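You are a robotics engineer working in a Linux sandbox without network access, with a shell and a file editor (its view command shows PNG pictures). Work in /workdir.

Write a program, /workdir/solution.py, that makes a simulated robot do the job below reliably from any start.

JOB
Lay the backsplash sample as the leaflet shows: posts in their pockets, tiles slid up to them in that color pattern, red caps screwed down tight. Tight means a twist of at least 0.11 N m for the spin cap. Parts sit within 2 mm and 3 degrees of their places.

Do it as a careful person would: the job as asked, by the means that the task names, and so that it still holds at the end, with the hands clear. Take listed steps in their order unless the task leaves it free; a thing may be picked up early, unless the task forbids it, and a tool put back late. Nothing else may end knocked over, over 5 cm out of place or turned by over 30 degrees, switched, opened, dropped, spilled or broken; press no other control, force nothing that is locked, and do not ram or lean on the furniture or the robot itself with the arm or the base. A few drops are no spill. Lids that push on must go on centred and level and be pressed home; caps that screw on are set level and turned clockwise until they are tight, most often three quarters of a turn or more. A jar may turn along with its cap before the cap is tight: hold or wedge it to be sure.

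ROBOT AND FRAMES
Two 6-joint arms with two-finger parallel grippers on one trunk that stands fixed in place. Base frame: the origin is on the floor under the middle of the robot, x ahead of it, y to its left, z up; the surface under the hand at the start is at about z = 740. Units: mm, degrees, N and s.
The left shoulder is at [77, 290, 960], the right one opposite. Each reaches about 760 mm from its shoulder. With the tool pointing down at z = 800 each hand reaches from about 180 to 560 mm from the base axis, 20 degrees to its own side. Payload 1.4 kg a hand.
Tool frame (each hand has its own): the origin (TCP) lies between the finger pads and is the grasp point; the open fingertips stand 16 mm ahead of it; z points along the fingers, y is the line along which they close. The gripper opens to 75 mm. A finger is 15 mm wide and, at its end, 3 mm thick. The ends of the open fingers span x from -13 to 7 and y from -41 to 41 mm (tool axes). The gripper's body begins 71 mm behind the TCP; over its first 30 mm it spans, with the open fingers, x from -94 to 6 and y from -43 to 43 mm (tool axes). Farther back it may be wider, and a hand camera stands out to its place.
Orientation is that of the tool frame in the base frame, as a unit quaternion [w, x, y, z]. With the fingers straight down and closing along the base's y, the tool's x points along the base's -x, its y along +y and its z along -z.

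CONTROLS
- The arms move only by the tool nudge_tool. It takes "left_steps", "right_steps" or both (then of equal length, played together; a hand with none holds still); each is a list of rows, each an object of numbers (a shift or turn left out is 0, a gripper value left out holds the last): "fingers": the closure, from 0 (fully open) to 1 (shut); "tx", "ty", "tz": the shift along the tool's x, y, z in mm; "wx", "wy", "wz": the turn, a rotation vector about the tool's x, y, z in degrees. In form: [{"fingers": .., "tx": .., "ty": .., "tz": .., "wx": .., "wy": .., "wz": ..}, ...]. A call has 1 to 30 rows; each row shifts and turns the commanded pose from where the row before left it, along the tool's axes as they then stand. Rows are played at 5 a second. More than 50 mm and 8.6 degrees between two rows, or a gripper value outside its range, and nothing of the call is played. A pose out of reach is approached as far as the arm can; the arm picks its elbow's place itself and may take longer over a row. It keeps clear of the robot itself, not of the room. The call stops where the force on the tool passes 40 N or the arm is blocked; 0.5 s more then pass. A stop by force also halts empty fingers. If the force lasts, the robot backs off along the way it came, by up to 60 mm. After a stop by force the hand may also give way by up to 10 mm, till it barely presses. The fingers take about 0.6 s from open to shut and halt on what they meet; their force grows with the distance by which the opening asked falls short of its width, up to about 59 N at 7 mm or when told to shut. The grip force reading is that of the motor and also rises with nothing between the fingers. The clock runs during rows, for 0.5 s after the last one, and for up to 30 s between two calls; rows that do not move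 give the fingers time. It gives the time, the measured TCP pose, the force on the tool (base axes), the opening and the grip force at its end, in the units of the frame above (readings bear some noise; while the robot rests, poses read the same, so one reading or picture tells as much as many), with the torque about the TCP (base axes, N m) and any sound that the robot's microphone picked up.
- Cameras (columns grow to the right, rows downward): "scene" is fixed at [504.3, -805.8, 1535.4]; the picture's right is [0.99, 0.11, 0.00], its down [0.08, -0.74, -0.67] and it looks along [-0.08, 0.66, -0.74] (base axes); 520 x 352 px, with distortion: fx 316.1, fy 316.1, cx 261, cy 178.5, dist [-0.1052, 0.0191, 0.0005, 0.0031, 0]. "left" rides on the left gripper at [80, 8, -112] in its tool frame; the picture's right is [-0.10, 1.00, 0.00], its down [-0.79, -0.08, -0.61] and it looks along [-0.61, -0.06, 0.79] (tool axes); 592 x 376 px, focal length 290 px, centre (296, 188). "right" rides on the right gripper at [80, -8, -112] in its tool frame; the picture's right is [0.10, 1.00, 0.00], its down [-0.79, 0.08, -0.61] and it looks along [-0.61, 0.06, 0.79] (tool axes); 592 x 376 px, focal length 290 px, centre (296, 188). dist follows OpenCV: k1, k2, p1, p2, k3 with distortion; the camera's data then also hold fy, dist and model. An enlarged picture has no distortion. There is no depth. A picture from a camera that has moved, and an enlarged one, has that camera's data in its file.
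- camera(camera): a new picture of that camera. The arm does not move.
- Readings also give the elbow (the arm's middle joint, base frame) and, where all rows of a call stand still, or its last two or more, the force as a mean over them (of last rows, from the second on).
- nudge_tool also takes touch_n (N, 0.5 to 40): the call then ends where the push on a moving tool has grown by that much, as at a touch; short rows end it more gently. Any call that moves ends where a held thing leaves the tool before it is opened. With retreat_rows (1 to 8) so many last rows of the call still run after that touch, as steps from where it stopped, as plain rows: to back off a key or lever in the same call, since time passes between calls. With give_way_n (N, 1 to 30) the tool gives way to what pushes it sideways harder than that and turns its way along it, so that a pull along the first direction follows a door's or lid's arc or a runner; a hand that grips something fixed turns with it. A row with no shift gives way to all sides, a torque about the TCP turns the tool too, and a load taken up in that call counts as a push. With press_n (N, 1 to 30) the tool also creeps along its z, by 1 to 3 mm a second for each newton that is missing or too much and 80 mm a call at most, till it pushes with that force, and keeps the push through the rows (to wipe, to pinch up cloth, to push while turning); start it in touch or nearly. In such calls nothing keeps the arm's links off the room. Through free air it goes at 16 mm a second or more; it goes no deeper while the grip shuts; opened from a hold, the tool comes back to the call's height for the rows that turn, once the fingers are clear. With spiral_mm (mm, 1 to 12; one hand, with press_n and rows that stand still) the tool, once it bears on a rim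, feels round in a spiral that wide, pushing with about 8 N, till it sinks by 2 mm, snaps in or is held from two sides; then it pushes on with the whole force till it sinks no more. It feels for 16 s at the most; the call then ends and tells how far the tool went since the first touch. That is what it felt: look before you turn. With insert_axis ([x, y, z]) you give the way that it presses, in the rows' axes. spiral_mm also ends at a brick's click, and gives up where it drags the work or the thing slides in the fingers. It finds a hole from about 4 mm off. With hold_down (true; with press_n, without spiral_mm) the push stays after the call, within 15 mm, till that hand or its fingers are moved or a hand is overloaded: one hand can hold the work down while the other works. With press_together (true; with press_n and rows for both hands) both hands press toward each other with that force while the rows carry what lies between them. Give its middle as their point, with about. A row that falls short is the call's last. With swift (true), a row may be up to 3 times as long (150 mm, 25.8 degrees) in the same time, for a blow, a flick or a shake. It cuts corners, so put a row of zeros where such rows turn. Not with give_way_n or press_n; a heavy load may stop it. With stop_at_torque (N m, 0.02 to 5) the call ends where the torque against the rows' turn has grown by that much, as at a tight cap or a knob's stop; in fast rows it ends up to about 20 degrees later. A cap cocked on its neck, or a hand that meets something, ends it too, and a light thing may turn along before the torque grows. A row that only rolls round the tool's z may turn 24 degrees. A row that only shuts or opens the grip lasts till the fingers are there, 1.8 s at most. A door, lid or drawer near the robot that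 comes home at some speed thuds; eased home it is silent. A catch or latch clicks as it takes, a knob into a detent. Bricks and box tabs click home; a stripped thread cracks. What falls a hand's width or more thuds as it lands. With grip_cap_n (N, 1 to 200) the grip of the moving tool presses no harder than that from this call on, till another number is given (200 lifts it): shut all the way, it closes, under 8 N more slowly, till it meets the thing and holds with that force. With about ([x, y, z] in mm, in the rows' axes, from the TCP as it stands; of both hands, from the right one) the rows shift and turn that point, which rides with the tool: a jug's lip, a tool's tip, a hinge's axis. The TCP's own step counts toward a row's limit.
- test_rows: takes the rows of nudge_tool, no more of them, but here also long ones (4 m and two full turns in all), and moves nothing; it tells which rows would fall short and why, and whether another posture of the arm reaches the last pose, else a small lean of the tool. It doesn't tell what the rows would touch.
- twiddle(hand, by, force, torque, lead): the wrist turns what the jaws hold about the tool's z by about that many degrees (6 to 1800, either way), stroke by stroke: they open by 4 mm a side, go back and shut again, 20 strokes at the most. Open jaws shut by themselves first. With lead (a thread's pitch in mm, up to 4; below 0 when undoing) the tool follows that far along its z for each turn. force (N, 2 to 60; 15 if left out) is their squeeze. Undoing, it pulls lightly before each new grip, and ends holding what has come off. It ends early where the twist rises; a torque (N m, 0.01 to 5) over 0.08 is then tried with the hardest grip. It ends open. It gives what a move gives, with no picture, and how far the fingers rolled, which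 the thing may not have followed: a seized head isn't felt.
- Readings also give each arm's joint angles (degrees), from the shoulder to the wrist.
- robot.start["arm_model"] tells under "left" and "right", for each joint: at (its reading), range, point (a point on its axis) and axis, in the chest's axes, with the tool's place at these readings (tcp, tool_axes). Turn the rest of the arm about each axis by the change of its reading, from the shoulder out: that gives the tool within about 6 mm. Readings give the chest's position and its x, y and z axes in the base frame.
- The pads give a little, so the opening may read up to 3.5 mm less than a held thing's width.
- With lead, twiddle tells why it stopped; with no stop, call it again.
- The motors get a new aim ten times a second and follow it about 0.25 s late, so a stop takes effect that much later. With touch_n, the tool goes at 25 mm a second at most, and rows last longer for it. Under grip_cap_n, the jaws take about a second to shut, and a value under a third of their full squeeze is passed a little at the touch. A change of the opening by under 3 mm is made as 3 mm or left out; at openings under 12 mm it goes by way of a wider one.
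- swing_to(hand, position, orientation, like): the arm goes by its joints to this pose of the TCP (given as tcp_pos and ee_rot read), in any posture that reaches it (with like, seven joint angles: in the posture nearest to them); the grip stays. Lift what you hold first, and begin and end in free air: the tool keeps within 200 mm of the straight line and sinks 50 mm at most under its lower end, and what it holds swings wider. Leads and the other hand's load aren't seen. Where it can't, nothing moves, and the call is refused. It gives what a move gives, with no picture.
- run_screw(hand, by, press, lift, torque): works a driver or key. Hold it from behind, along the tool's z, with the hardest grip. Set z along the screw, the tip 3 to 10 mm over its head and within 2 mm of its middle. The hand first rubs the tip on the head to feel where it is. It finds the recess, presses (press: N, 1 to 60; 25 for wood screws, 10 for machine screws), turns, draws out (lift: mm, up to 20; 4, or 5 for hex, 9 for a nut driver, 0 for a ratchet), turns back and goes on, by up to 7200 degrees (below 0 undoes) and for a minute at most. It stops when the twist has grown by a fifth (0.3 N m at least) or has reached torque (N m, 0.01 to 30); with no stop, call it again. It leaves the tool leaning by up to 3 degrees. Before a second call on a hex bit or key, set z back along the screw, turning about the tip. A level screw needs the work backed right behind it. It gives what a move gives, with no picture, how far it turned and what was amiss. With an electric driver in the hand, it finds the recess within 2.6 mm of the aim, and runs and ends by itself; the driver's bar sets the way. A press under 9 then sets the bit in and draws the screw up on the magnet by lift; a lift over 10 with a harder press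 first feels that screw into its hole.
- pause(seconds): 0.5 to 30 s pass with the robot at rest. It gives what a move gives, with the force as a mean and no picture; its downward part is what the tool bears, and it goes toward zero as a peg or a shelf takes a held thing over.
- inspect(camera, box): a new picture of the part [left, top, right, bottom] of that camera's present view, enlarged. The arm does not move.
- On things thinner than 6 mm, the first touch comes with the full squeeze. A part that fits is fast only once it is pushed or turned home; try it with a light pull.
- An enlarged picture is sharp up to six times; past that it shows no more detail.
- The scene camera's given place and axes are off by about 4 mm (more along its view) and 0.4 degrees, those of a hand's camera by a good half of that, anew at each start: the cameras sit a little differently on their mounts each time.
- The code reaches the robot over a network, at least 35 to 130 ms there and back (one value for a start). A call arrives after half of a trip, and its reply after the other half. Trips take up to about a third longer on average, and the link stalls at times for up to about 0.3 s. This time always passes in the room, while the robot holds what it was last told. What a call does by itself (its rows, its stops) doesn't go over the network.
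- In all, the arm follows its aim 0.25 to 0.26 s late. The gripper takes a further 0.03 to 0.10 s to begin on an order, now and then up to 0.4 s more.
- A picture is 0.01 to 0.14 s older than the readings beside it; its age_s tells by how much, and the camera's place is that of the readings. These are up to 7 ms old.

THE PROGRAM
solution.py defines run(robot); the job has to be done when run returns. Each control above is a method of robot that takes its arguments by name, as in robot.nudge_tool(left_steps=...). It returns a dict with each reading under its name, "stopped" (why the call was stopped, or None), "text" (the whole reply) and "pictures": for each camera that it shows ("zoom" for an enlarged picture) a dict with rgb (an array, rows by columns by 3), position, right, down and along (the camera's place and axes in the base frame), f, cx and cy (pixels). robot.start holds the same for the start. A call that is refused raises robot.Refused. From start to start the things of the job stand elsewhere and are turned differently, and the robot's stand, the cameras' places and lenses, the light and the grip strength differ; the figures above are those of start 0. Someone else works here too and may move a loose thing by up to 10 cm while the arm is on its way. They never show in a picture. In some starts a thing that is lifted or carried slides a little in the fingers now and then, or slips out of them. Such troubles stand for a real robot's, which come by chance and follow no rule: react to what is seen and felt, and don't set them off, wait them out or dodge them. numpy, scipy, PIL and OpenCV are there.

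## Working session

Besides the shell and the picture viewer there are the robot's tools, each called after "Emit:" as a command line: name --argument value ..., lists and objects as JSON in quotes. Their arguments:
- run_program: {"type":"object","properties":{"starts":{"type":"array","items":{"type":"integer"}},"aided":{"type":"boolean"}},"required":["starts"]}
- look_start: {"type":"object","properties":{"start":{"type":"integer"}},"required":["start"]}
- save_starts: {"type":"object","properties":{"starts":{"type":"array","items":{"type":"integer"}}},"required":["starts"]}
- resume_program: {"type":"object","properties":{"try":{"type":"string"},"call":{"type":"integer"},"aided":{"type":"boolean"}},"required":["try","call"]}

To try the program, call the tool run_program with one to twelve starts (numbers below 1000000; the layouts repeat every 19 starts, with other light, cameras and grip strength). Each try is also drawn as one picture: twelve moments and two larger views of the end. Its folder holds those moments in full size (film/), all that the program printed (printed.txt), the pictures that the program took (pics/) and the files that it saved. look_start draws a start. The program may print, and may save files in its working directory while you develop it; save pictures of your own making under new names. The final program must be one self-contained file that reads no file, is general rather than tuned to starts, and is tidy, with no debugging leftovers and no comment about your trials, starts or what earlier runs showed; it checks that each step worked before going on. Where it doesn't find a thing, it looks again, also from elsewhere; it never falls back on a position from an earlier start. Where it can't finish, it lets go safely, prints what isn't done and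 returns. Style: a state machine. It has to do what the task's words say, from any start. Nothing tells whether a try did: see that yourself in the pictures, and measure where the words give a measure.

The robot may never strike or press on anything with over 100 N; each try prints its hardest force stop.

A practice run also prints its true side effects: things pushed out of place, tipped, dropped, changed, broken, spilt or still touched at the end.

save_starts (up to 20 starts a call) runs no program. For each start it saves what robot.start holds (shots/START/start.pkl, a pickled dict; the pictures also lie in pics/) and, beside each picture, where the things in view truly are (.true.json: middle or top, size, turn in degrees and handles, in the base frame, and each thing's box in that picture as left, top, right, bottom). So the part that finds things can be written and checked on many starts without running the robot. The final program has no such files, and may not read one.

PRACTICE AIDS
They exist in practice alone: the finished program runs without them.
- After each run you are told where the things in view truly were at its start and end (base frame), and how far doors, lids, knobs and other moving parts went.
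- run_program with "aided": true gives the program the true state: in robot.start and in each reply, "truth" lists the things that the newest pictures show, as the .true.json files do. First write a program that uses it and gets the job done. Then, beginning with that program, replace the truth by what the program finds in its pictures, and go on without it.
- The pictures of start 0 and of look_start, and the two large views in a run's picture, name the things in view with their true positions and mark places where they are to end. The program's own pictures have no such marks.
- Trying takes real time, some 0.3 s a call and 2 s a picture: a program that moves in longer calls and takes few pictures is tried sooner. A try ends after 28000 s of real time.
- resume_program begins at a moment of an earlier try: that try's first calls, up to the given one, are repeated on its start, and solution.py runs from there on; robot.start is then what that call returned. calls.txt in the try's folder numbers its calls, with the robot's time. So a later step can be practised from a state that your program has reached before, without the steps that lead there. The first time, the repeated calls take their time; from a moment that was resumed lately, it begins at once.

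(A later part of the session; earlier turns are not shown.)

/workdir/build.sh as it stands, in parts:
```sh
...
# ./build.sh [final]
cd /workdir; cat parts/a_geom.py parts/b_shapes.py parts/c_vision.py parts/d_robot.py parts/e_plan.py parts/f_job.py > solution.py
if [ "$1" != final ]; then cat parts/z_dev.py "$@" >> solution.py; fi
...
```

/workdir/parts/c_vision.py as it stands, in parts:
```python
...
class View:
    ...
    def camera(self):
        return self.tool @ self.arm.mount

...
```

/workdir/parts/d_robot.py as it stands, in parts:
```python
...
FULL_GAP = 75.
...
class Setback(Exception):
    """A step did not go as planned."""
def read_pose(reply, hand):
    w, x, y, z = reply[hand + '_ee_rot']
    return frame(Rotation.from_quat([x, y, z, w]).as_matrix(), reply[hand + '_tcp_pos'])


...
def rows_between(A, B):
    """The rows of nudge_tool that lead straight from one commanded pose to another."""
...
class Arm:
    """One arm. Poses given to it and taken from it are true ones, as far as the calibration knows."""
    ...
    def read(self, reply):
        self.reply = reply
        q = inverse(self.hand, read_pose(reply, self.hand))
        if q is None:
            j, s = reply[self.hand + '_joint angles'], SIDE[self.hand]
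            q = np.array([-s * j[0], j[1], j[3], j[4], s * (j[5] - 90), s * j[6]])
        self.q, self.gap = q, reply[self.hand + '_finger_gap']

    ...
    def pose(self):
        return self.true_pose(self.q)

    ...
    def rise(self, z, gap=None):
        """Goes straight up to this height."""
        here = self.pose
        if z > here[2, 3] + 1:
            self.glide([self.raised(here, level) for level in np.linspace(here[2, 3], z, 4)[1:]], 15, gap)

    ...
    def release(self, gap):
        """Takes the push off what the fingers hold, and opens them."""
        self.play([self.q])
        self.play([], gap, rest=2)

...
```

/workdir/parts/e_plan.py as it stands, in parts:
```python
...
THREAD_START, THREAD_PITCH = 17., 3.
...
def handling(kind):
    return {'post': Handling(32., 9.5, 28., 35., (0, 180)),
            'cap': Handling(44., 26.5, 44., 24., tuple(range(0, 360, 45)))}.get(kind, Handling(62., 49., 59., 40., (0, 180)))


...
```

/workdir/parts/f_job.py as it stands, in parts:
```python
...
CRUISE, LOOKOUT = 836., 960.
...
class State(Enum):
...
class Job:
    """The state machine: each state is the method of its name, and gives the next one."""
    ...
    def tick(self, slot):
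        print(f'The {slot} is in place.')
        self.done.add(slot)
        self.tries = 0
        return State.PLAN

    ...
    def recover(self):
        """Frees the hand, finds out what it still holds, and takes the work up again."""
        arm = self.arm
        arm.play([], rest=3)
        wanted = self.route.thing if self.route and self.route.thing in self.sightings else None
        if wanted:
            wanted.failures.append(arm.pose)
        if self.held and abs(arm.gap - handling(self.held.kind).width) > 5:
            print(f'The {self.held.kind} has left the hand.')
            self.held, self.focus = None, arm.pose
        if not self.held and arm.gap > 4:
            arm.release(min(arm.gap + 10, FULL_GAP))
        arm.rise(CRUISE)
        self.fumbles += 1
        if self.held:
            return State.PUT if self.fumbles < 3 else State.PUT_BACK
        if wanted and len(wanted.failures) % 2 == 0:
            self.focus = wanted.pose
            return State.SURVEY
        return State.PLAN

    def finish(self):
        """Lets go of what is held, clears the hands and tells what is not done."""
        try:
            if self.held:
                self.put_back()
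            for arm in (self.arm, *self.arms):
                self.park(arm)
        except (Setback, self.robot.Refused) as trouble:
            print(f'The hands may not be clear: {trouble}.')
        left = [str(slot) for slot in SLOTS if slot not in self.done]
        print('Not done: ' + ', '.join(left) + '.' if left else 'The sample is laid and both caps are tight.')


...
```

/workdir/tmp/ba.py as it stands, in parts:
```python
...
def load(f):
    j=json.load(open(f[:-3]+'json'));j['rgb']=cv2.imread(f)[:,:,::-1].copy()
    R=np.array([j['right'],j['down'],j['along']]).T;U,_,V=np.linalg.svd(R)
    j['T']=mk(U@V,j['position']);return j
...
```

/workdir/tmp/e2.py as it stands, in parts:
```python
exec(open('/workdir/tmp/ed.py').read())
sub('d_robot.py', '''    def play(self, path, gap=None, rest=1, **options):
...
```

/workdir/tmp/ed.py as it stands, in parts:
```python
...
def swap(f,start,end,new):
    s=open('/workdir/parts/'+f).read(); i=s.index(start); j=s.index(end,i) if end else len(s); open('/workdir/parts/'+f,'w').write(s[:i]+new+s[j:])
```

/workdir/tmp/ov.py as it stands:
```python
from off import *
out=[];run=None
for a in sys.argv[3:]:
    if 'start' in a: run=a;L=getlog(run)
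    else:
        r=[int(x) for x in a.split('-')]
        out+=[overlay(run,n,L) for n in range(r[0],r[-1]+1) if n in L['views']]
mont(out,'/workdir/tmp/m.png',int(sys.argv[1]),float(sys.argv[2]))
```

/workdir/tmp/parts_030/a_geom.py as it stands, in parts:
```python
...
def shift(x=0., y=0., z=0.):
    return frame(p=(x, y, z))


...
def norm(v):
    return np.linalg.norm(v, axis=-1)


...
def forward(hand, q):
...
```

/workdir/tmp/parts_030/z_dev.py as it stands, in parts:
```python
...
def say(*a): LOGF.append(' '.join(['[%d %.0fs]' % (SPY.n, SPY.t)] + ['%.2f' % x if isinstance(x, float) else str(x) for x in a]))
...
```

Emit:
run_program --starts '[143,144,145,146,147,148,149,150,151,152,153,154]' --aided true

```text
start 143: the program ran to its end; ended at 1153 s after 787 calls; force stops 0; side effects: none; picture: runs/031_start143/film.png
truly, at the start (base frame, mm): tile backer board middle [545.0, -120.0, 749.0], turned 91.0 degrees; green long tile middle [600.0, -473.0, 758.0], turned -98.0 degrees; white long tile middle [653.0, 188.0, 758.0], turned -92.0 degrees; green long tile middle [573.0, 191.0, 758.0], turned -92.0 degrees; white half tile middle [521.0, -462.0, 758.0], turned -98.0 degrees; blue half tile middle [441.0, -452.0, 758.0], turned -98.0 degrees; leveling post middle [442.0, 277.0, 764.0], turned 15.0 degrees; leveling post middle [354.0, -421.0, 764.0], turned 127.0 degrees; spin cap middle [506.0, 271.0, 760.0], turned 156.0 degrees; spin cap middle [457.0, -537.0, 760.0], turned -176.0 degrees; left tile board middle [538.0, 193.0, 747.0], turned -92.0 degrees; right tile board middle [486.0, -458.0, 747.0], turned -98.0 degrees
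truly, at the end (base frame, mm): tile backer board middle [545.0, -120.0, 749.0], turned 91.0 degrees; green long tile middle [572.0, -120.0, 758.0], turned 91.0 degrees; white long tile middle [517.0, -44.0, 758.0], turned -89.0 degrees; green long tile middle [520.0, -197.0, 758.0], turned -89.0 degrees; white half tile middle [574.0, -234.0, 758.0], turned -89.0 degrees; blue half tile middle [570.0, -5.0, 758.0], turned 91.0 degrees; leveling post middle [545.0, -43.0, 768.0], turned -90.0 degrees; spin cap middle [545.0, -43.0, 776.0], turned 73.0 degrees; spin cap middle [547.0, -197.0, 776.0], turned -11.0 degrees; right tile board middle [486.0, -458.0, 747.0], turned -98.0 degrees; cold handle middle [594.0, 700.0, 787.0], turned -90.0 degrees; left tile board middle [538.0, 193.0, 747.0], turned -92.0 degrees
[63] Setback in PUT: the left arm was stopped: stopped in row 6 (left hand): the held thing left the tool; the commanded pose is now the measured one.
[64] The post has left the hand.
[68] No post is where it was seen.
[73] No post is where it was seen.
[205] Setback in PUT: the left arm was stopped: stopped in row 6 (left hand): the held thing left the tool; the commanded pose is now the measured one.
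[206] The white long tile has left the hand.
[220] Setback in PUT: the left arm was stopped: stopped in row 7 (left hand): the held thing left the tool; the commanded pose is now the measured one.
[221] The white long tile has left the hand.
[721] The front right blue half tile stands 1.4 mm off.
[786] The sample is laid and both caps are tight.
front middle g -0.5 -0.6 z4.0 y0.0; rear right whi 0.1 0.3 z4.0 y0.0; rear left gree -0.2 -0.1 z4.0 y0.0; front left whi 0.1 -0.6 z4.0 y0.0; front right bl -0.1 -0.6 z4.0 y0.0; right post 0.6 -1.3 z14.0 y-1.0; right cap 0.6 -1.3 z22.0 ; left cap -0.6 -0.7 z22.0 
standoffs 0.6 -0.2 -0.3 0.5 1.4 0.4 1.3

start 144: the program ran to its end; ended at 968 s after 678 calls; force stops 0; side effects: none; picture: runs/031_start144/film.png
truly, at the start (base frame, mm): tile backer board middle [405.0, -248.0, 749.0], turned -90.0 degrees; green long tile middle [510.0, -555.0, 758.0], turned -89.0 degrees; white long tile middle [459.0, 166.0, 758.0], turned -96.0 degrees; green long tile middle [380.0, 174.0, 758.0], turned -96.0 degrees; white half tile middle [430.0, -556.0, 758.0], turned -89.0 degrees; blue half tile middle [350.0, -557.0, 758.0], turned -89.0 degrees; leveling post middle [290.0, 91.0, 762.0], turned -95.0 degrees; leveling post middle [364.0, -638.0, 764.0], turned 21.0 degrees; spin cap middle [311.0, 202.0, 760.0], turned -79.0 degrees; spin cap middle [237.0, -476.0, 759.0], turned -33.0 degrees; left tile board middle [345.0, 178.0, 747.0], turned -96.0 degrees; right tile board middle [395.0, -557.0, 747.0], turned -89.0 degrees
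truly, at the end (base frame, mm): tile backer board middle [405.0, -248.0, 749.0], turned -90.0 degrees; green long tile middle [377.0, -248.0, 758.0], turned 91.0 degrees; white long tile middle [431.0, -325.0, 758.0], turned -90.0 degrees; green long tile middle [431.0, -171.0, 758.0], turned -90.0 degrees; white half tile middle [377.0, -133.0, 758.0], turned 90.0 degrees; blue half tile middle [378.0, -363.0, 758.0], turned -89.0 degrees; leveling post middle [405.0, -172.0, 768.0], turned 89.0 degrees; spin cap middle [404.0, -325.0, 776.0], turned 138.0 degrees; spin cap middle [405.0, -172.0, 776.0], turned -161.0 degrees; right tile board middle [395.0, -557.0, 747.0], turned -89.0 degrees; cold handle middle [444.0, 600.0, 787.0], turned -90.0 degrees; left tile board middle [345.0, 178.0, 747.0], turned -96.0 degrees; bearing ring middle [540.0, 600.0, 760.0], turned -90.0 degrees; diverter board middle [550.0, 635.0, 748.0], turned -90.0 degrees
[106] Setback in PUT: the right arm was stopped: stopped in row 5 (right hand): the held thing left the tool; the commanded pose is now the measured one.
[107] The green long tile has left the hand.
[172] Setback in PUT: the left arm was stopped: stopped in row 5 (left hand): the held thing left the tool; the commanded pose is now the measured one.
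[173] The white long tile has left the hand.
[506] The front middle green long tile stands 1.3 mm off.
[677] The sample is laid and both caps are tight.
front middle g 0.0 -1.6 z4.0 y1.0; rear right whi 0.6 -0.4 z4.0 y0.0; rear left gree -0.6 -0.4 z4.0 y0.0; front left whi -0.4 -1.6 z4.0 y0.0; front right bl 0.4 -0.6 z4.0 y1.0; left post 0.4 0.0 z14.0 y-1.0; right post 0.6 -1.0 z14.0 y-1.0; right cap 0.6 -1.0 z22.0 ; left cap 0.4 0.0 z22.0 
standoffs 0.4 -0.0 1.3 0.1 0.9 1.3 -0.0 0.3

start 145: the program ran to its end; ended at 828 s after 538 calls; force stops 0; side effects: none; picture: runs/031_start145/film.png
truly, at the start (base frame, mm): tile backer board middle [363.0, -48.0, 749.0], turned -99.0 degrees; green long tile middle [474.0, -441.0, 758.0], turned -76.0 degrees; white long tile middle [459.0, 294.0, 758.0], turned -85.0 degrees; green long tile middle [379.0, 287.0, 758.0], turned -85.0 degrees; white half tile middle [396.0, -460.0, 758.0], turned -76.0 degrees; blue half tile middle [318.0, -480.0, 758.0], turned -76.0 degrees; leveling post middle [270.0, 337.0, 764.0], turned -16.0 degrees; leveling post middle [327.0, -377.0, 762.0], turned 157.0 degrees; spin cap middle [237.0, 257.0, 760.0], turned -79.0 degrees; spin cap middle [239.0, -483.0, 760.0], turned 157.0 degrees; left tile board middle [344.0, 284.0, 747.0], turned -85.0 degrees; right tile board middle [362.0, -469.0, 747.0], turned -76.0 degrees; teal crew t-shirt middle [672.0, 363.0, 784.0], its own corners (two of the hem, then the upper outer ends) [[578.0, 355.0, 743.0], [682.0, 382.0, 742.0], [591.0, 234.0, 752.0], [603.0, 423.0, 741.0]], the middle of its top edge [782.0, 331.0, 744.0], 12% lying open
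truly, at the end (base frame, mm): tile backer board middle [363.0, -48.0, 749.0], turned -99.0 degrees; green long tile middle [337.0, -44.0, 758.0], turned 81.0 degrees; white long tile middle [376.0, -127.0, 758.0], turned -100.0 degrees; green long tile middle [402.0, 23.0, 758.0], turned -99.0 degrees; white half tile middle [355.0, 70.0, 758.0], turned 80.0 degrees; blue half tile middle [318.0, -157.0, 758.0], turned 81.0 degrees; leveling post middle [376.0, 28.0, 768.0], turned -101.0 degrees; leveling post middle [350.0, -123.0, 768.0], turned -101.0 degrees; spin cap middle [376.0, 28.0, 776.0], turned 118.0 degrees; spin cap middle [350.0, -123.0, 776.0], turned 41.0 degrees; right tile board middle [362.0, -469.0, 747.0], turned -76.0 degrees; left tile board middle [344.0, 284.0, 747.0], turned -85.0 degrees; cold handle middle [444.0, 750.0, 787.0], turned -90.0 degrees; teal crew t-shirt middle [672.0, 363.0, 784.0], its own corners (two of the hem, then the upper outer ends) [[578.0, 355.0, 743.0], [682.0, 382.0, 742.0], [591.0, 234.0, 752.0], [603.0, 423.0, 741.0]], the middle of its top edge [782.0, 331.0, 744.0], 12% lying open; bearing ring middle [540.0, 750.0, 760.0], turned -90.0 degrees
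[537] The sample is laid and both caps are tight.
front middle g 0.1 0.1 z4.0 y0.0; rear right whi -0.4 -1.2 z4.0 y-1.0; rear left gree 0.2 1.0 z4.0 y0.0; front left whi -0.7 0.0 z4.0 y-1.0; front right bl 0.1 -1.0 z4.0 y0.0; left post -0.7 1.0 z14.0 y-2.0; right post -0.3 -1.1 z14.0 y-2.0; left cap -0.7 1.0 z22.0 ; right cap -0.3 -1.1 z22.0 
standoffs 0.2 0.2 0.5 0.4 -0.5

start 146: the program ran to its end; ended at 912 s after 610 calls; force stops 0; side effects: none; picture: runs/031_start146/film.png
truly, at the start (base frame, mm): tile backer board middle [462.0, -225.0, 749.0], turned -94.0 degrees; green long tile middle [545.0, -527.0, 758.0], turned -87.0 degrees; white long tile middle [564.0, 113.0, 758.0], turned -84.0 degrees; green long tile middle [484.0, 106.0, 758.0], turned -84.0 degrees; white half tile middle [465.0, -531.0, 758.0], turned -87.0 degrees; blue half tile middle [385.0, -536.0, 758.0], turned -87.0 degrees; leveling post middle [325.0, 169.0, 764.0], turned 119.0 degrees; leveling post middle [481.0, -631.0, 761.0], turned 85.0 degrees; spin cap middle [312.0, 67.0, 760.0], turned 95.0 degrees; spin cap middle [345.0, -617.0, 760.0], turned -29.0 degrees; left tile board middle [450.0, 102.0, 747.0], turned -84.0 degrees; right tile board middle [430.0, -534.0, 747.0], turned -87.0 degrees
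truly, at the end (base frame, mm): tile backer board middle [462.0, -225.0, 749.0], turned -94.0 degrees; green long tile middle [435.0, -224.0, 758.0], turned 86.0 degrees; white long tile middle [483.0, -304.0, 758.0], turned -95.0 degrees; green long tile middle [494.0, -151.0, 758.0], turned -94.0 degrees; white half tile middle [444.0, -109.0, 758.0], turned 85.0 degrees; blue half tile middle [427.0, -338.0, 758.0], turned -94.0 degrees; leveling post middle [468.0, -149.0, 768.0], turned 84.0 degrees; leveling post middle [457.0, -302.0, 768.0], turned 83.0 degrees; spin cap middle [468.0, -149.0, 776.0], turned -20.0 degrees; spin cap middle [457.0, -302.0, 776.0], turned 41.0 degrees; right tile board middle [430.0, -534.0, 747.0], turned -87.0 degrees; cold handle middle [544.0, 600.0, 787.0], turned -90.0 degrees; bearing ring middle [640.0, 600.0, 760.0], turned -90.0 degrees; left tile board middle [450.0, 102.0, 747.0], turned -84.0 degrees
[74] Setback in PUT: the right hand stays 6 mm from its aim.
[609] The sample is laid and both caps are tight.
front middle g 0.9 -0.6 z4.0 y0.0; rear right whi 0.9 0.1 z4.0 y-1.0; rear left gree 0.3 0.4 z4.0 y0.0; front left whi 0.1 0.4 z4.0 y-1.0; front right bl 0.6 -0.6 z4.0 y0.0; left post 0.2 0.7 z14.0 y-2.0; right post 0.8 0.4 z14.0 y-3.0; left cap 0.2 0.7 z22.0 ; right cap 0.8 0.4 z22.0 
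standoffs 0.1 -0.1 0.3 0.1 0.5

start 147: the program ran to its end; ended at 835 s after 538 calls; force stops 0; side effects: none; picture: runs/031_start147/film.png
truly, at the start (base frame, mm): tile backer board middle [374.0, -35.0, 749.0], turned 93.0 degrees; green long tile middle [507.0, -342.0, 758.0], turned -85.0 degrees; white long tile middle [517.0, 295.0, 758.0], turned -120.0 degrees; green long tile middle [447.0, 335.0, 758.0], turned -120.0 degrees; white half tile middle [427.0, -349.0, 758.0], turned -85.0 degrees; blue half tile middle [347.0, -355.0, 758.0], turned -85.0 degrees; leveling post middle [367.0, 338.0, 764.0], turned -16.0 degrees; leveling post middle [232.0, -427.0, 761.0], turned -168.0 degrees; spin cap middle [314.0, 380.0, 760.0], turned -173.0 degrees; spin cap middle [360.0, -436.0, 760.0], turned -36.0 degrees; right tile board middle [392.0, -352.0, 747.0], turned -85.0 degrees; left tile board middle [417.0, 352.0, 747.0], turned -120.0 degrees
truly, at the end (base frame, mm): tile backer board middle [374.0, -35.0, 749.0], turned 93.0 degrees; green long tile middle [401.0, -33.0, 758.0], turned 93.0 degrees; white long tile middle [343.0, 40.0, 758.0], turned 94.0 degrees; green long tile middle [352.0, -113.0, 758.0], turned 93.0 degrees; white half tile middle [407.0, -147.0, 758.0], turned 93.0 degrees; blue half tile middle [394.0, 81.0, 758.0], turned 94.0 degrees; leveling post middle [370.0, 41.0, 768.0], turned -87.0 degrees; leveling post middle [379.0, -111.0, 768.0], turned 91.0 degrees; spin cap middle [370.0, 41.0, 776.0], turned 137.0 degrees; spin cap middle [379.0, -111.0, 776.0], turned 142.0 degrees; right tile board middle [392.0, -352.0, 747.0], turned -85.0 degrees; left tile board middle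 [417.0, 352.0, 747.0], turned -120.0 degrees; cold handle middle [494.0, 800.0, 787.0], turned -90.0 degrees
[537] The sample is laid and both caps are tight.
front middle g 0.6 -0.7 z4.0 y0.0; rear right whi 0.1 0.6 z4.0 y1.0; rear left gree -0.3 -0.3 z4.0 y0.0; front left whi 1.0 -0.7 z4.0 y0.0; front right bl 0.2 0.4 z4.0 y1.0; right post -0.3 0.0 z14.0 y0.0; left post 0.2 -1.0 z14.0 y-2.0; right cap -0.3 0.0 z22.0 ; left cap 0.2 -1.0 z22.0 
standoffs 0.2 -0.3 -0.0 -0.4 0.5

start 148: the program ran to its end; ended at 845 s after 593 calls; force stops 0; side effects: none; picture: runs/031_start148/film.png
truly, at the start (base frame, mm): tile backer board middle [448.0, -131.0, 749.0], turned 8.0 degrees; green long tile middle [572.0, -535.0, 758.0], turned -90.0 degrees; white long tile middle [565.0, 195.0, 758.0], turned -73.0 degrees; green long tile middle [488.0, 172.0, 758.0], turned -73.0 degrees; white half tile middle [492.0, -535.0, 758.0], turned -90.0 degrees; blue half tile middle [412.0, -534.0, 758.0], turned -90.0 degrees; leveling post middle [362.0, 220.0, 764.0], turned 153.0 degrees; leveling post middle [353.0, -432.0, 761.0], turned -2.0 degrees; spin cap middle [443.0, 63.0, 759.0], turned -158.0 degrees; spin cap middle [344.0, -594.0, 760.0], turned -34.0 degrees; cold handle middle [544.0, 650.0, 787.0], turned -90.0 degrees; right tile board middle [457.0, -535.0, 747.0], turned -90.0 degrees; left tile board middle [455.0, 161.0, 747.0], turned -73.0 degrees
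truly, at the end (base frame, mm): tile backer board middle [448.0, -131.0, 749.0], turned 8.0 degrees; green long tile middle [452.0, -157.0, 758.0], turned 8.0 degrees; white long tile middle [521.0, -95.0, 758.0], turned 8.0 degrees; green long tile middle [369.0, -115.0, 758.0], turned 8.0 degrees; white half tile middle [338.0, -172.0, 758.0], turned 8.0 degrees; blue half tile middle [566.0, -142.0, 758.0], turned 8.0 degrees; leveling post middle [373.0, -141.0, 768.0], turned -175.0 degrees; leveling post middle [524.0, -121.0, 768.0], turned 6.0 degrees; spin cap middle [524.0, -121.0, 776.0], turned 145.0 degrees; spin cap middle [373.0, -141.0, 776.0], turned 89.0 degrees; right tile board middle [457.0, -535.0, 747.0], turned -90.0 degrees; left tile board middle [455.0, 161.0, 747.0], turned -73.0 degrees
[592] The sample is laid and both caps are tight.
front middle g 0.3 0.1 z4.0 y0.0; rear right whi 0.9 -0.9 z4.0 y0.0; rear left gree 0.4 0.4 z4.0 y0.0; front left whi -0.0 1.1 z4.0 y0.0; front right bl 0.7 -0.9 z4.0 y0.0; left post 0.7 0.5 z14.0 y-3.0; right post 0.3 -0.7 z14.0 y-2.0; right cap 0.3 -0.7 z22.0 ; left cap 0.7 0.5 z22.0 
standoffs -0.4 -0.3 -0.1 -0.5 -0.1

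start 149: the program ran to its end; ended at 828 s after 555 calls; force stops 0; side effects: none; picture: runs/031_start149/film.png
truly, at the start (base frame, mm): tile backer board middle [447.0, -44.0, 749.0], turned -13.0 degrees; green long tile middle [605.0, -472.0, 758.0], turned -81.0 degrees; white long tile middle [594.0, 258.0, 758.0], turned -99.0 degrees; green long tile middle [515.0, 271.0, 758.0], turned -99.0 degrees; white half tile middle [526.0, -485.0, 758.0], turned -81.0 degrees; blue half tile middle [447.0, -498.0, 758.0], turned -81.0 degrees; leveling post middle [302.0, 287.0, 758.0], turned -47.0 degrees; leveling post middle [349.0, -513.0, 764.0], turned 177.0 degrees; spin cap middle [382.0, 301.0, 760.0], turned 174.0 degrees; spin cap middle [290.0, -367.0, 755.0], turned 21.0 degrees; right tile board middle [492.0, -491.0, 747.0], turned -81.0 degrees; left tile board middle [480.0, 277.0, 747.0], turned -99.0 degrees; cold handle middle [544.0, 700.0, 787.0], turned -90.0 degrees
truly, at the end (base frame, mm): tile backer board middle [447.0, -44.0, 749.0], turned -13.0 degrees; green long tile middle [442.0, -70.0, 758.0], turned 167.0 degrees; white long tile middle [528.0, -35.0, 758.0], turned 167.0 degrees; green long tile middle [378.0, -1.0, 758.0], turned 167.0 degrees; white half tile middle [329.0, -45.0, 758.0], turned -13.0 degrees; blue half tile middle [553.0, -95.0, 758.0], turned -12.0 degrees; leveling post middle [373.0, -27.0, 768.0], turned -15.0 degrees; spin cap middle [373.0, -27.0, 776.0], turned -152.0 degrees; spin cap middle [522.0, -61.0, 776.0], turned -143.0 degrees; right tile board middle [492.0, -491.0, 747.0], turned -81.0 degrees; left tile board middle [480.0, 277.0, 747.0], turned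 -99.0 degrees; cold handle middle [544.0, 700.0, 787.0], turned -90.0 degrees
[554] The sample is laid and both caps are tight.
front middle g 1.0 -0.1 z4.0 y0.0; rear right whi 0.5 0.6 z4.0 y0.0; rear left gree -0.5 -0.0 z4.0 y0.0; front left whi -0.2 -1.1 z4.0 y0.0; front right bl 0.2 0.6 z4.0 y1.0; left post 0.5 -0.1 z14.0 y-2.0; left cap 0.5 -0.1 z22.0 ; right cap 0.5 0.3 z22.0 
standoffs 0.2 0.3 0.5 -0.2 0.6

start 150: the program ran to its end; ended at 1258 s after 853 calls; force stops 0; side effects: none; picture: runs/031_start150/film.png
truly, at the start (base frame, mm): tile backer board middle [531.0, -49.0, 749.0], turned -99.0 degrees; green long tile middle [617.0, -400.0, 758.0], turned -99.0 degrees; white long tile middle [610.0, 255.0, 758.0], turned -90.0 degrees; green long tile middle [530.0, 255.0, 758.0], turned -90.0 degrees; white half tile middle [538.0, -387.0, 758.0], turned -99.0 degrees; blue half tile middle [459.0, -374.0, 758.0], turned -99.0 degrees; leveling post middle [456.0, 249.0, 764.0], turned -62.0 degrees; leveling post middle [391.0, -466.0, 761.0], turned -122.0 degrees; spin cap middle [361.0, 353.0, 758.0], turned 77.0 degrees; spin cap middle [431.0, -295.0, 760.0], turned 67.0 degrees; left tile board middle [495.0, 255.0, 747.0], turned -90.0 degrees; right tile board middle [504.0, -381.0, 747.0], turned -99.0 degrees
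truly, at the end (base frame, mm): tile backer board middle [531.0, -49.0, 749.0], turned -99.0 degrees; green long tile middle [505.0, -45.0, 758.0], turned 82.0 degrees; white long tile middle [546.0, -129.0, 758.0], turned 81.0 degrees; green long tile middle [569.0, 23.0, 758.0], turned -99.0 degrees; white half tile middle [522.0, 69.0, 758.0], turned 82.0 degrees; blue half tile middle [488.0, -158.0, 758.0], turned 82.0 degrees; leveling post middle [519.0, -125.0, 768.0], turned 81.0 degrees; spin cap middle [543.0, 26.0, 776.0], turned 41.0 degrees; spin cap middle [519.0, -125.0, 776.0], turned 130.0 degrees; right tile board middle [504.0, -381.0, 747.0], turned -99.0 degrees; left tile board middle [495.0, 255.0, 747.0], turned -90.0 degrees
[618] The front middle green long tile stands 1.6 mm off.
[677] The front left white half tile stands 1.4 mm off.
[852] The sample is laid and both caps are tight.
front middle g 0.1 0.1 z4.0 y1.0; rear right whi 0.3 0.9 z4.0 y0.0; rear left gree -0.7 -0.1 z4.0 y0.0; front left whi -0.5 -0.9 z4.0 y1.0; front right bl -0.2 1.0 z4.0 y1.0; right post 0.5 0.0 z14.0 y0.0; left cap 0.4 0.1 z22.0 ; right cap 0.5 0.0 z22.0 
standoffs -0.3 0.5 1.6 -0.2 1.4 0.1 -0.3 -0.0 0.2 -0.0 -0.2

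start 151: the program ran to its end; ended at 1022 s after 677 calls; force stops 0; side effects: none; picture: runs/031_start151/film.png
truly, at the start (base frame, mm): tile backer board middle [465.0, -118.0, 749.0], turned 85.0 degrees; green long tile middle [584.0, -487.0, 758.0], turned -95.0 degrees; white long tile middle [611.0, 225.0, 758.0], turned -91.0 degrees; green long tile middle [531.0, 226.0, 758.0], turned -91.0 degrees; white half tile middle [505.0, -480.0, 758.0], turned -95.0 degrees; blue half tile middle [425.0, -473.0, 758.0], turned -95.0 degrees; leveling post middle [332.0, 117.0, 758.0], turned 116.0 degrees; leveling post middle [379.0, -543.0, 764.0], turned 113.0 degrees; spin cap middle [439.0, 207.0, 760.0], turned 160.0 degrees; spin cap middle [439.0, -383.0, 760.0], turned -82.0 degrees; right tile board middle [470.0, -477.0, 747.0], turned -95.0 degrees; left tile board middle [496.0, 226.0, 747.0], turned -91.0 degrees
truly, at the end (base frame, mm): tile backer board middle [466.0, -119.0, 749.0], turned 86.0 degrees; green long tile middle [492.0, -121.0, 758.0], turned 86.0 degrees; white long tile middle [445.0, -41.0, 758.0], turned -95.0 degrees; green long tile middle [433.0, -193.0, 758.0], turned -95.0 degrees; white half tile middle [483.0, -235.0, 758.0], turned 85.0 degrees; blue half tile middle [502.0, -7.0, 758.0], turned 85.0 degrees; leveling post middle [459.0, -196.0, 768.0], turned -95.0 degrees; spin cap middle [471.0, -43.0, 776.0], turned 41.0 degrees; spin cap middle [459.0, -196.0, 776.0], turned -63.0 degrees; right tile board middle [470.0, -477.0, 747.0], turned -95.0 degrees; left tile board middle [496.0, 226.0, 747.0], turned -91.0 degrees
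[130] Setback in PUT: the left arm was stopped: stopped in row 14 (left hand): the held thing left the tool; the commanded pose is now the measured one.
[131] The green long tile has left the hand.
[205] Setback in PUT: the left arm was stopped: stopped in row 5 (left hand): the held thing left the tool; the commanded pose is now the measured one.
[206] The white long tile has left the hand.
[268] Setback in PUT: the right arm was stopped: stopped in row 9 (right hand): the held thing left the tool; the commanded pose is now the measured one.
[269] The blue half tile has left the hand.
[676] The sample is laid and both caps are tight.
front middle g -0.2 0.3 z4.0 y0.0; rear right whi -0.1 -0.0 z4.0 y-1.0; rear left gree 0.3 1.4 z4.0 y-1.0; front left whi 0.1 1.3 z4.0 y-1.0; front right bl -0.4 -1.7 z4.0 y-1.0; left post -0.9 1.6 z14.0 y-1.0; right cap -0.2 0.3 z22.0 ; left cap -0.9 1.6 z22.0 
standoffs 0.0 0.3 0.3 0.4 0.0

start 152: the program ran to its end; ended at 792 s after 546 calls; force stops 0; side effects: none; picture: runs/031_start152/film.png
truly, at the start (base frame, mm): tile backer board middle [382.0, -108.0, 749.0], turned -65.0 degrees; green long tile middle [537.0, -436.0, 758.0], turned -94.0 degrees; white long tile middle [542.0, 253.0, 758.0], turned -80.0 degrees; green long tile middle [463.0, 239.0, 758.0], turned -80.0 degrees; white half tile middle [457.0, -431.0, 758.0], turned -94.0 degrees; blue half tile middle [377.0, -426.0, 758.0], turned -94.0 degrees; leveling post middle [307.0, 166.0, 764.0], turned 167.0 degrees; leveling post middle [393.0, -529.0, 761.0], turned 178.0 degrees; spin cap middle [366.0, 299.0, 760.0], turned 40.0 degrees; spin cap middle [281.0, -377.0, 760.0], turned 156.0 degrees; left tile board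 middle [429.0, 233.0, 747.0], turned -80.0 degrees; right tile board middle [422.0, -429.0, 747.0], turned -94.0 degrees
truly, at the end (base frame, mm): tile backer board middle [382.0, -107.0, 749.0], turned -65.0 degrees; green long tile middle [358.0, -118.0, 758.0], turned 115.0 degrees; white long tile middle [439.0, -165.0, 758.0], turned -65.0 degrees; green long tile middle [374.0, -27.0, 758.0], turned -65.0 degrees; white half tile middle [310.0, -14.0, 758.0], turned 115.0 degrees; blue half tile middle [406.0, -223.0, 758.0], turned -64.0 degrees; leveling post middle [350.0, -38.0, 768.0], turned 113.0 degrees; spin cap middle [350.0, -38.0, 776.0], turned -90.0 degrees; spin cap middle [415.0, -177.0, 776.0], turned 77.0 degrees; right tile board middle [422.0, -429.0, 747.0], turned -94.0 degrees; left tile board middle [429.0, 233.0, 747.0], turned -80.0 degrees; cold handle middle [494.0, 700.0, 787.0], turned -90.0 degrees; bearing ring middle [590.0, 700.0, 760.0], turned -90.0 degrees
[55] No post is where it was seen.
[545] The sample is laid and both caps are tight.
front middle g -0.2 -0.0 z4.0 y0.0; rear right whi 0.3 0.7 z4.0 y0.0; rear left gree 0.5 0.2 z4.0 y0.0; front left whi -0.1 0.4 z4.0 y0.0; front right bl 0.7 -0.9 z4.0 y1.0; left post 0.3 0.2 z14.0 y-2.0; right post 1.0 0.3 z14.0 y-2.0; left cap 0.3 0.2 z22.0 ; right cap 1.0 0.3 z22.0 
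standoffs 0.7 0.2 1.1 0.2 0.8

start 153: the program ran to its end; ended at 853 s after 567 calls; force stops 0; side effects: none; picture: runs/031_start153/film.png
truly, at the start (base frame, mm): tile backer board middle [384.0, -97.0, 749.0], turned -98.0 degrees; green long tile middle [533.0, -512.0, 758.0], turned -79.0 degrees; white long tile middle [510.0, 205.0, 758.0], turned -90.0 degrees; green long tile middle [430.0, 205.0, 758.0], turned -90.0 degrees; white half tile middle [455.0, -528.0, 758.0], turned -79.0 degrees; blue half tile middle [376.0, -544.0, 758.0], turned -79.0 degrees; leveling post middle [307.0, 226.0, 764.0], turned -152.0 degrees; leveling post middle [354.0, -457.0, 763.0], turned -149.0 degrees; spin cap middle [238.0, 227.0, 759.0], turned -111.0 degrees; spin cap middle [416.0, -453.0, 760.0], turned -112.0 degrees; right tile board middle [420.0, -535.0, 747.0], turned -79.0 degrees; left tile board middle [395.0, 205.0, 747.0], turned -90.0 degrees
truly, at the end (base frame, mm): tile backer board middle [384.0, -97.0, 749.0], turned -98.0 degrees; green long tile middle [357.0, -93.0, 758.0], turned 82.0 degrees; white long tile middle [400.0, -176.0, 758.0], turned -98.0 degrees; green long tile middle [420.0, -25.0, 758.0], turned -98.0 degrees; white half tile middle [373.0, 21.0, 758.0], turned 82.0 degrees; blue half tile middle [342.0, -206.0, 758.0], turned 83.0 degrees; leveling post middle [394.0, -21.0, 768.0], turned 80.0 degrees; leveling post middle [373.0, -172.0, 768.0], turned -100.0 degrees; spin cap middle [394.0, -21.0, 776.0], turned -123.0 degrees; spin cap middle [373.0, -172.0, 776.0], turned -81.0 degrees; right tile board middle [420.0, -535.0, 747.0], turned -79.0 degrees; left tile board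 middle [395.0, 205.0, 747.0], turned -90.0 degrees; cold handle middle [494.0, 700.0, 787.0], turned -90.0 degrees
[566] The sample is laid and both caps are tight.
front middle g -0.2 -0.9 z4.0 y0.0; rear right whi -0.4 0.4 z4.0 y0.0; rear left gree 0.1 -0.8 z4.0 y0.0; front left whi -0.7 -0.9 z4.0 y0.0; front right bl -0.8 -0.0 z4.0 y1.0; left post -0.3 -0.7 z14.0 y-2.0; right post -0.6 -0.5 z14.0 y-2.0; left cap -0.3 -0.7 z22.0 ; right cap -0.6 -0.5 z22.0 
standoffs -0.6 0.1 1.0 0.7 0.4

start 154: the program ran to its end; ended at 1011 s after 688 calls; force stops 0; side effects: none; picture: runs/031_start154/film.png
truly, at the start (base frame, mm): tile backer board middle [453.0, -5.0, 749.0], turned 103.0 degrees; green long tile middle [603.0, -351.0, 758.0], turned -97.0 degrees; white long tile middle [614.0, 301.0, 758.0], turned -93.0 degrees; green long tile middle [534.0, 305.0, 758.0], turned -93.0 degrees; white half tile middle [523.0, -341.0, 758.0], turned -97.0 degrees; blue half tile middle [444.0, -331.0, 758.0], turned -97.0 degrees; leveling post middle [408.0, 380.0, 764.0], turned 75.0 degrees; leveling post middle [501.0, -436.0, 762.0], turned -123.0 degrees; spin cap middle [337.0, 265.0, 758.0], turned -20.0 degrees; spin cap middle [376.0, -283.0, 760.0], turned -97.0 degrees; right tile board middle [489.0, -337.0, 747.0], turned -97.0 degrees; left tile board middle [499.0, 306.0, 747.0], turned -93.0 degrees
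truly, at the end (base frame, mm): tile backer board middle [453.0, -5.0, 749.0], turned 103.0 degrees; green long tile middle [479.0, 0.0, 758.0], turned -77.0 degrees; white long tile middle [410.0, 64.0, 758.0], turned -78.0 degrees; green long tile middle [443.0, -86.0, 758.0], turned 103.0 degrees; white half tile middle [504.0, -112.0, 758.0], turned 102.0 degrees; blue half tile middle [454.0, 112.0, 758.0], turned -77.0 degrees; leveling post middle [437.0, 69.0, 768.0], turned -79.0 degrees; leveling post middle [470.0, -80.0, 768.0], turned -79.0 degrees; spin cap middle [437.0, 69.0, 776.0], turned -66.0 degrees; spin cap middle [470.0, -80.0, 776.0], turned 74.0 degrees; right tile board middle [488.0, -337.0, 747.0], turned -97.0 degrees; left tile board middle [499.0, 306.0, 747.0], turned -93.0 degrees
[687] The sample is laid and both caps are tight.
front middle g -1.0 -0.1 z4.0 y0.0; rear right whi 0.5 -0.0 z4.0 y-1.0; rear left gree -0.3 1.6 z4.0 y0.0; front left whi -1.1 0.8 z4.0 y-1.0; front right bl -0.8 -0.9 z4.0 y0.0; right post -0.7 -1.1 z14.0 y-2.0; left post -0.5 0.3 z14.0 y-2.0; right cap -0.7 -1.1 z22.0 ; left cap -0.5 0.3 z22.0 
standoffs 0.1 0.6 0.7 0.2 -0.2
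```

```bash
cd /workdir; sed -n 1,60p runs/031_start143/log.txt | cut -c1-330 | grep -v " board \[ *-\?[0-9]\.\| track"; cd tmp; python3 ov.py 3 0.9 031_start143 55-82
```

```text
[0 0s] SURVEY left
[20 25s] board [ 534.  -116.4] 91.05 [('green l', 578, -469, 750, 372), ('post', 342, -415, 745, 366), ('green l', 561, 188, 757, 348), ('blue ha', 424, -449, 749, 219), ('post', 432, 279, 745, 196), ('white h', 497, -452, 756, 176), ('cap', 445, -532, 743, 175), ('cap', 500, 278, 738, 139)] rest [('post', 560, 16, 70), ('post',
[20 25s] route left post from [ 342.5 -415.8  745.1] cost 0.00 right grip [-3.  0. 31.] pitch 0 
[20 25s] APPROACH right
[23 32s] GRASP right
[31 42s] PUT right
[44 62s] CHECK right
[48 65s]  MEASURE left post [-0.6  0.6 -0.1  0.2  0.8  0.3]
[48 65s] >> The left post is in place.
[48 65s] route right post from [432.  279.3 745.5] cost 2.45 left grip [-1.4 -2.4 29.7] pitch -25 
[48 65s] APPROACH right
[53 78s] GRASP left
[62 89s] PUT left
[63 90s] !! nudge_tool {'stopped in row 6 (left hand)': 'the held thing left the tool; the commanded pose is now the measured one'} stopped in row 6 (left hand): the held thing left the tool; the commanded pose is now the measured one
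[63 90s] >> Setback in PUT: the left arm was stopped: stopped in row 6 (left hand): the held thing left the tool; the commanded pose is now the measured one.
[63 90s] RECOVER left
[64 92s] >> The post has left the hand.
[65 93s] route right post from [560.5  16.4 745.4] cost 9.67 left grip [ 2.4 -1.4 29.7] pitch -25 ASIDE
[65 93s] APPROACH left
[68 100s] >> No post is where it was seen.
[68 100s] route right post from [397.6 133.2 743.9] cost 2.08 right grip [-2.7  0.  29.7] pitch -25 
[68 100s] APPROACH left
[73 112s] >> No post is where it was seen.
[73 112s] SURVEY right
[78 125s] board [ 534.8 -116.8] 91.16 [('green l', 561, 192, 748, 1047), ('cap', 494, 272, 740, 390), ('green l', 578, -469, 750, 372), ('white l', 635, 189, 754, 348), ('cap', 447, -536, 746, 299), ('blue ha', 424, -449, 749, 219), ('white h', 497, -452, 756, 176), ('post', 428, 277, 745, 138)] rest []
[78 125s] route right post from [428.4 277.7 746. ] cost 2.46 left grip [-1.9 -1.9 29.7] pitch -25 
[78 125s] APPROACH left
[81 133s] GRASP left
[88 142s] PUT left
[101 160s] CHECK left
[105 163s]  MEASURE right post [ 0.8  0.5  0.3 -0.1 -0.1  0.2]
[105 163s] >> The right post is in place.
[105 163s] route rear left green long tile from [561.5 192.1 748.9] cost 7.69 left grip [-10.1   0.   18.8] pitch -18 ASIDE
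[105 163s] APPROACH left
[108 170s] GRASP left
[114 177s] PUT left
[134 196s] route rear left green long tile from [443.4 -48.9 754. ] cost 0.51 right grip [-28.8   0.   17.7] pitch 0 
[134 196s] APPROACH left
```

View /workdir/tmp/m.png

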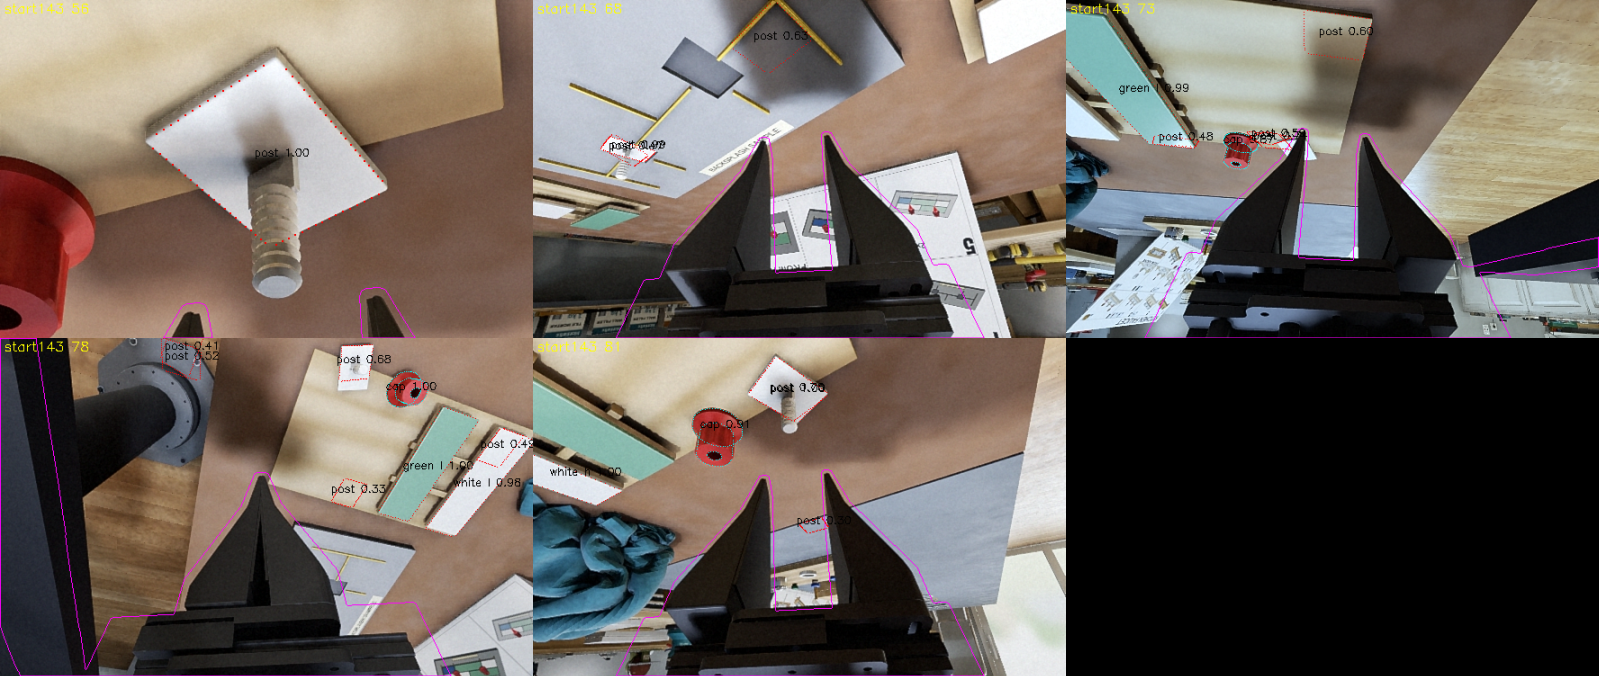

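View /workdir/runs/031_start151/film.png

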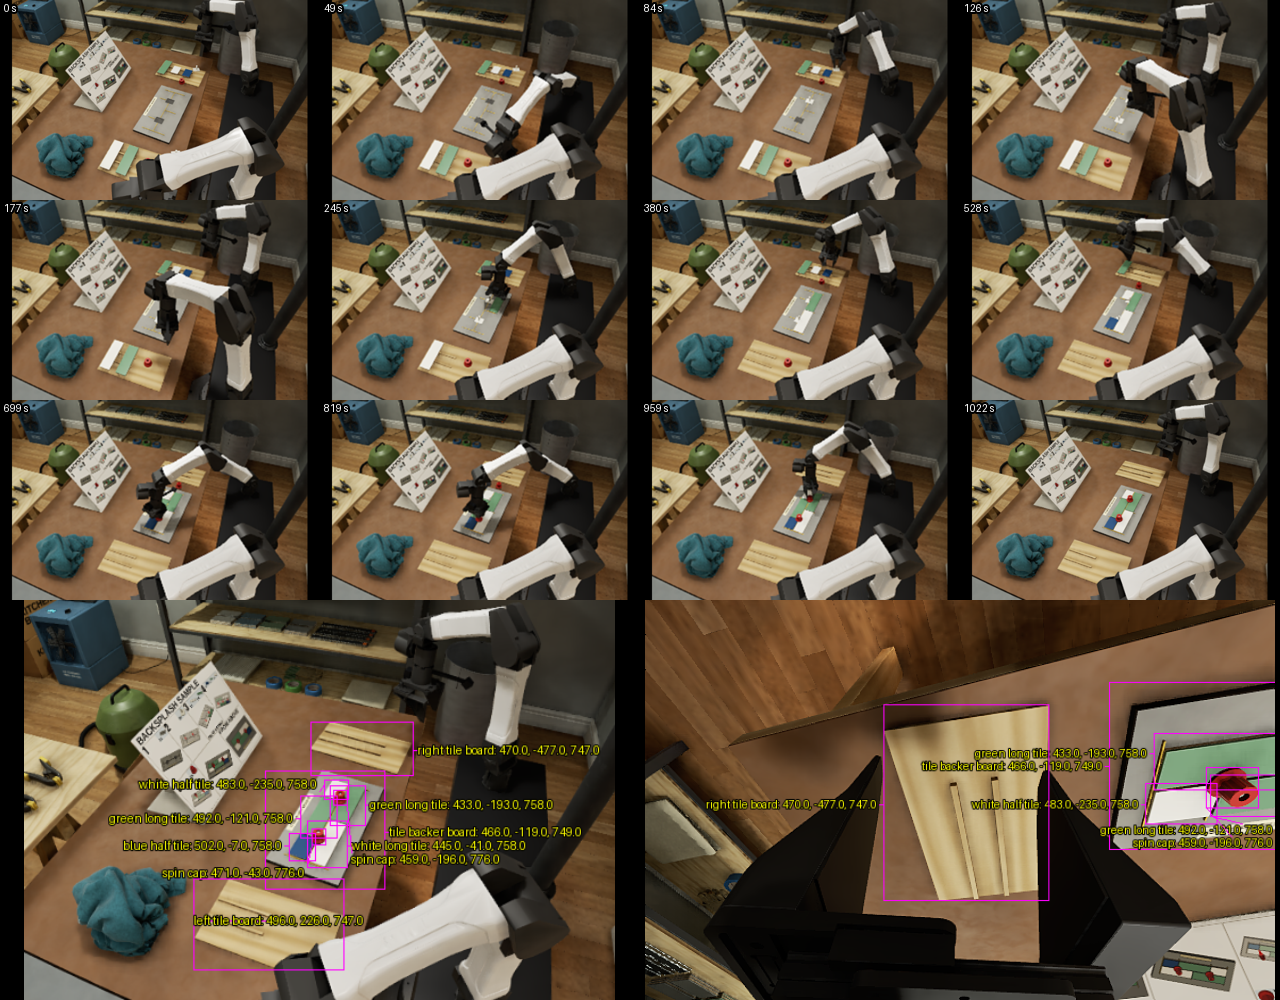

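```bash
cd /workdir; cat > /tmp/e.py <<'E'
exec(open('/workdir/tmp/ed.py').read())
swap('f_job.py','''        if self.held and abs(arm.gap - handling(self.held.kind).width) > 5:
            print(f'The {self.held.kind} has left''','''    def finish(self):''','''        lost = self.held and abs(arm.gap - handling(self.held.kind).width) > 5
        if lost:
            print(f'The {self.held.kind} has left the hand.')
            self.held, self.focus = None, arm.pose
        if not self.held and arm.gap > 4:
            arm.release(min(arm.gap + 10, FULL_GAP))
        arm.rise(CRUISE)
        self.fumbles += 1
        if self.held:
            return State.PUT if self.fumbles < 3 else State.PUT_BACK
        if wanted and len(wanted.failures) % 2 == 0:
            self.focus = wanted.pose
            return State.SURVEY
        return State.SURVEY if lost else State.PLAN

''')
E
python3 /tmp/e.py; cat > exp/drop.py <<'E'

RNG = np.random.default_rng(); ARMED = []; DROPS = Counter()
_put = Job.put
def _dput(self):
    if not DROPS[self.route.slot] and not self.fumbles and RNG.random() < 0.6:
        DROPS[self.route.slot] += 1; ARMED.append(self.held.kind)
    return _put(self)
Job.put = _dput
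_play = Arm.play
def _dplay(self, path, gap=None, wait=0, rest=1, **options):
    if not ARMED: return _play(self, path, gap, wait, rest, **options)
    kind = ARMED.pop(); rows = []
    for q in path:
        goal = forward(self.hand, q); rows += rows_between(self.aim, goal); self.aim = goal
    k = int(RNG.integers(4, max(5, min(len(rows) - 3, 27))))
    rows = rows[:k + 2]; rows[k] = dict(rows[k], fingers=float(np.clip(1 - (self.gap + 14) / FULL_GAP, 0, 1)))
    self.read(self.robot.nudge_tool(**{self.hand + '_steps': rows})); self.aim = read_pose(self.reply, self.hand)
    r = self.robot.camera(camera='scene')
    name = {'post': 'leveling post', 'cap': 'spin cap'}.get(kind, kind)
    t = min([t for t in r.get('truth', []) if t['name'] == name], key=lambda t: norm(np.array(t['centre'][:2]) - self.pose[:2, 3]), default=None)
    print('DROP', kind, 'row', k, 'of', len(path), 'tcp', np.int32(self.pose[:3, 3]), t and (t['centre'], t.get('size'), {a: b for a, b in t.items() if 'tilt' in a or 'tip' in a}))
    raise Setback('dropped on purpose')
Arm.play = _dplay
_pr2 = print
def print(*a):
    if 'on purpose' in str(a[0]) or 'left the hand' in str(a[0]): say('>>', *a)
    else: _pr2(*a)
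_screw = Job.screw
def _noscrew(self):
    self.placed[self.route.slot] = shift(self.route.slot.x, 0, THREAD_START)
    return self.tick(self.route.slot)
Job.screw = _noscrew
E
./build.sh exp/drop.py; python3 -c "
import pickle;L=pickle.load(open('runs/031_start143/log.pkl','rb'));print(L['log'][-1]['r']['truth'][1])"
```

```text
{'name': 'green long tile', 'centre': [572.0, -120.0, 758.0], 'size': [150.0, 50.0, 8.0], 'yaw': 91.0, 'tilt': 0, 'foot_top_z': [754.0, 762.0]}
```

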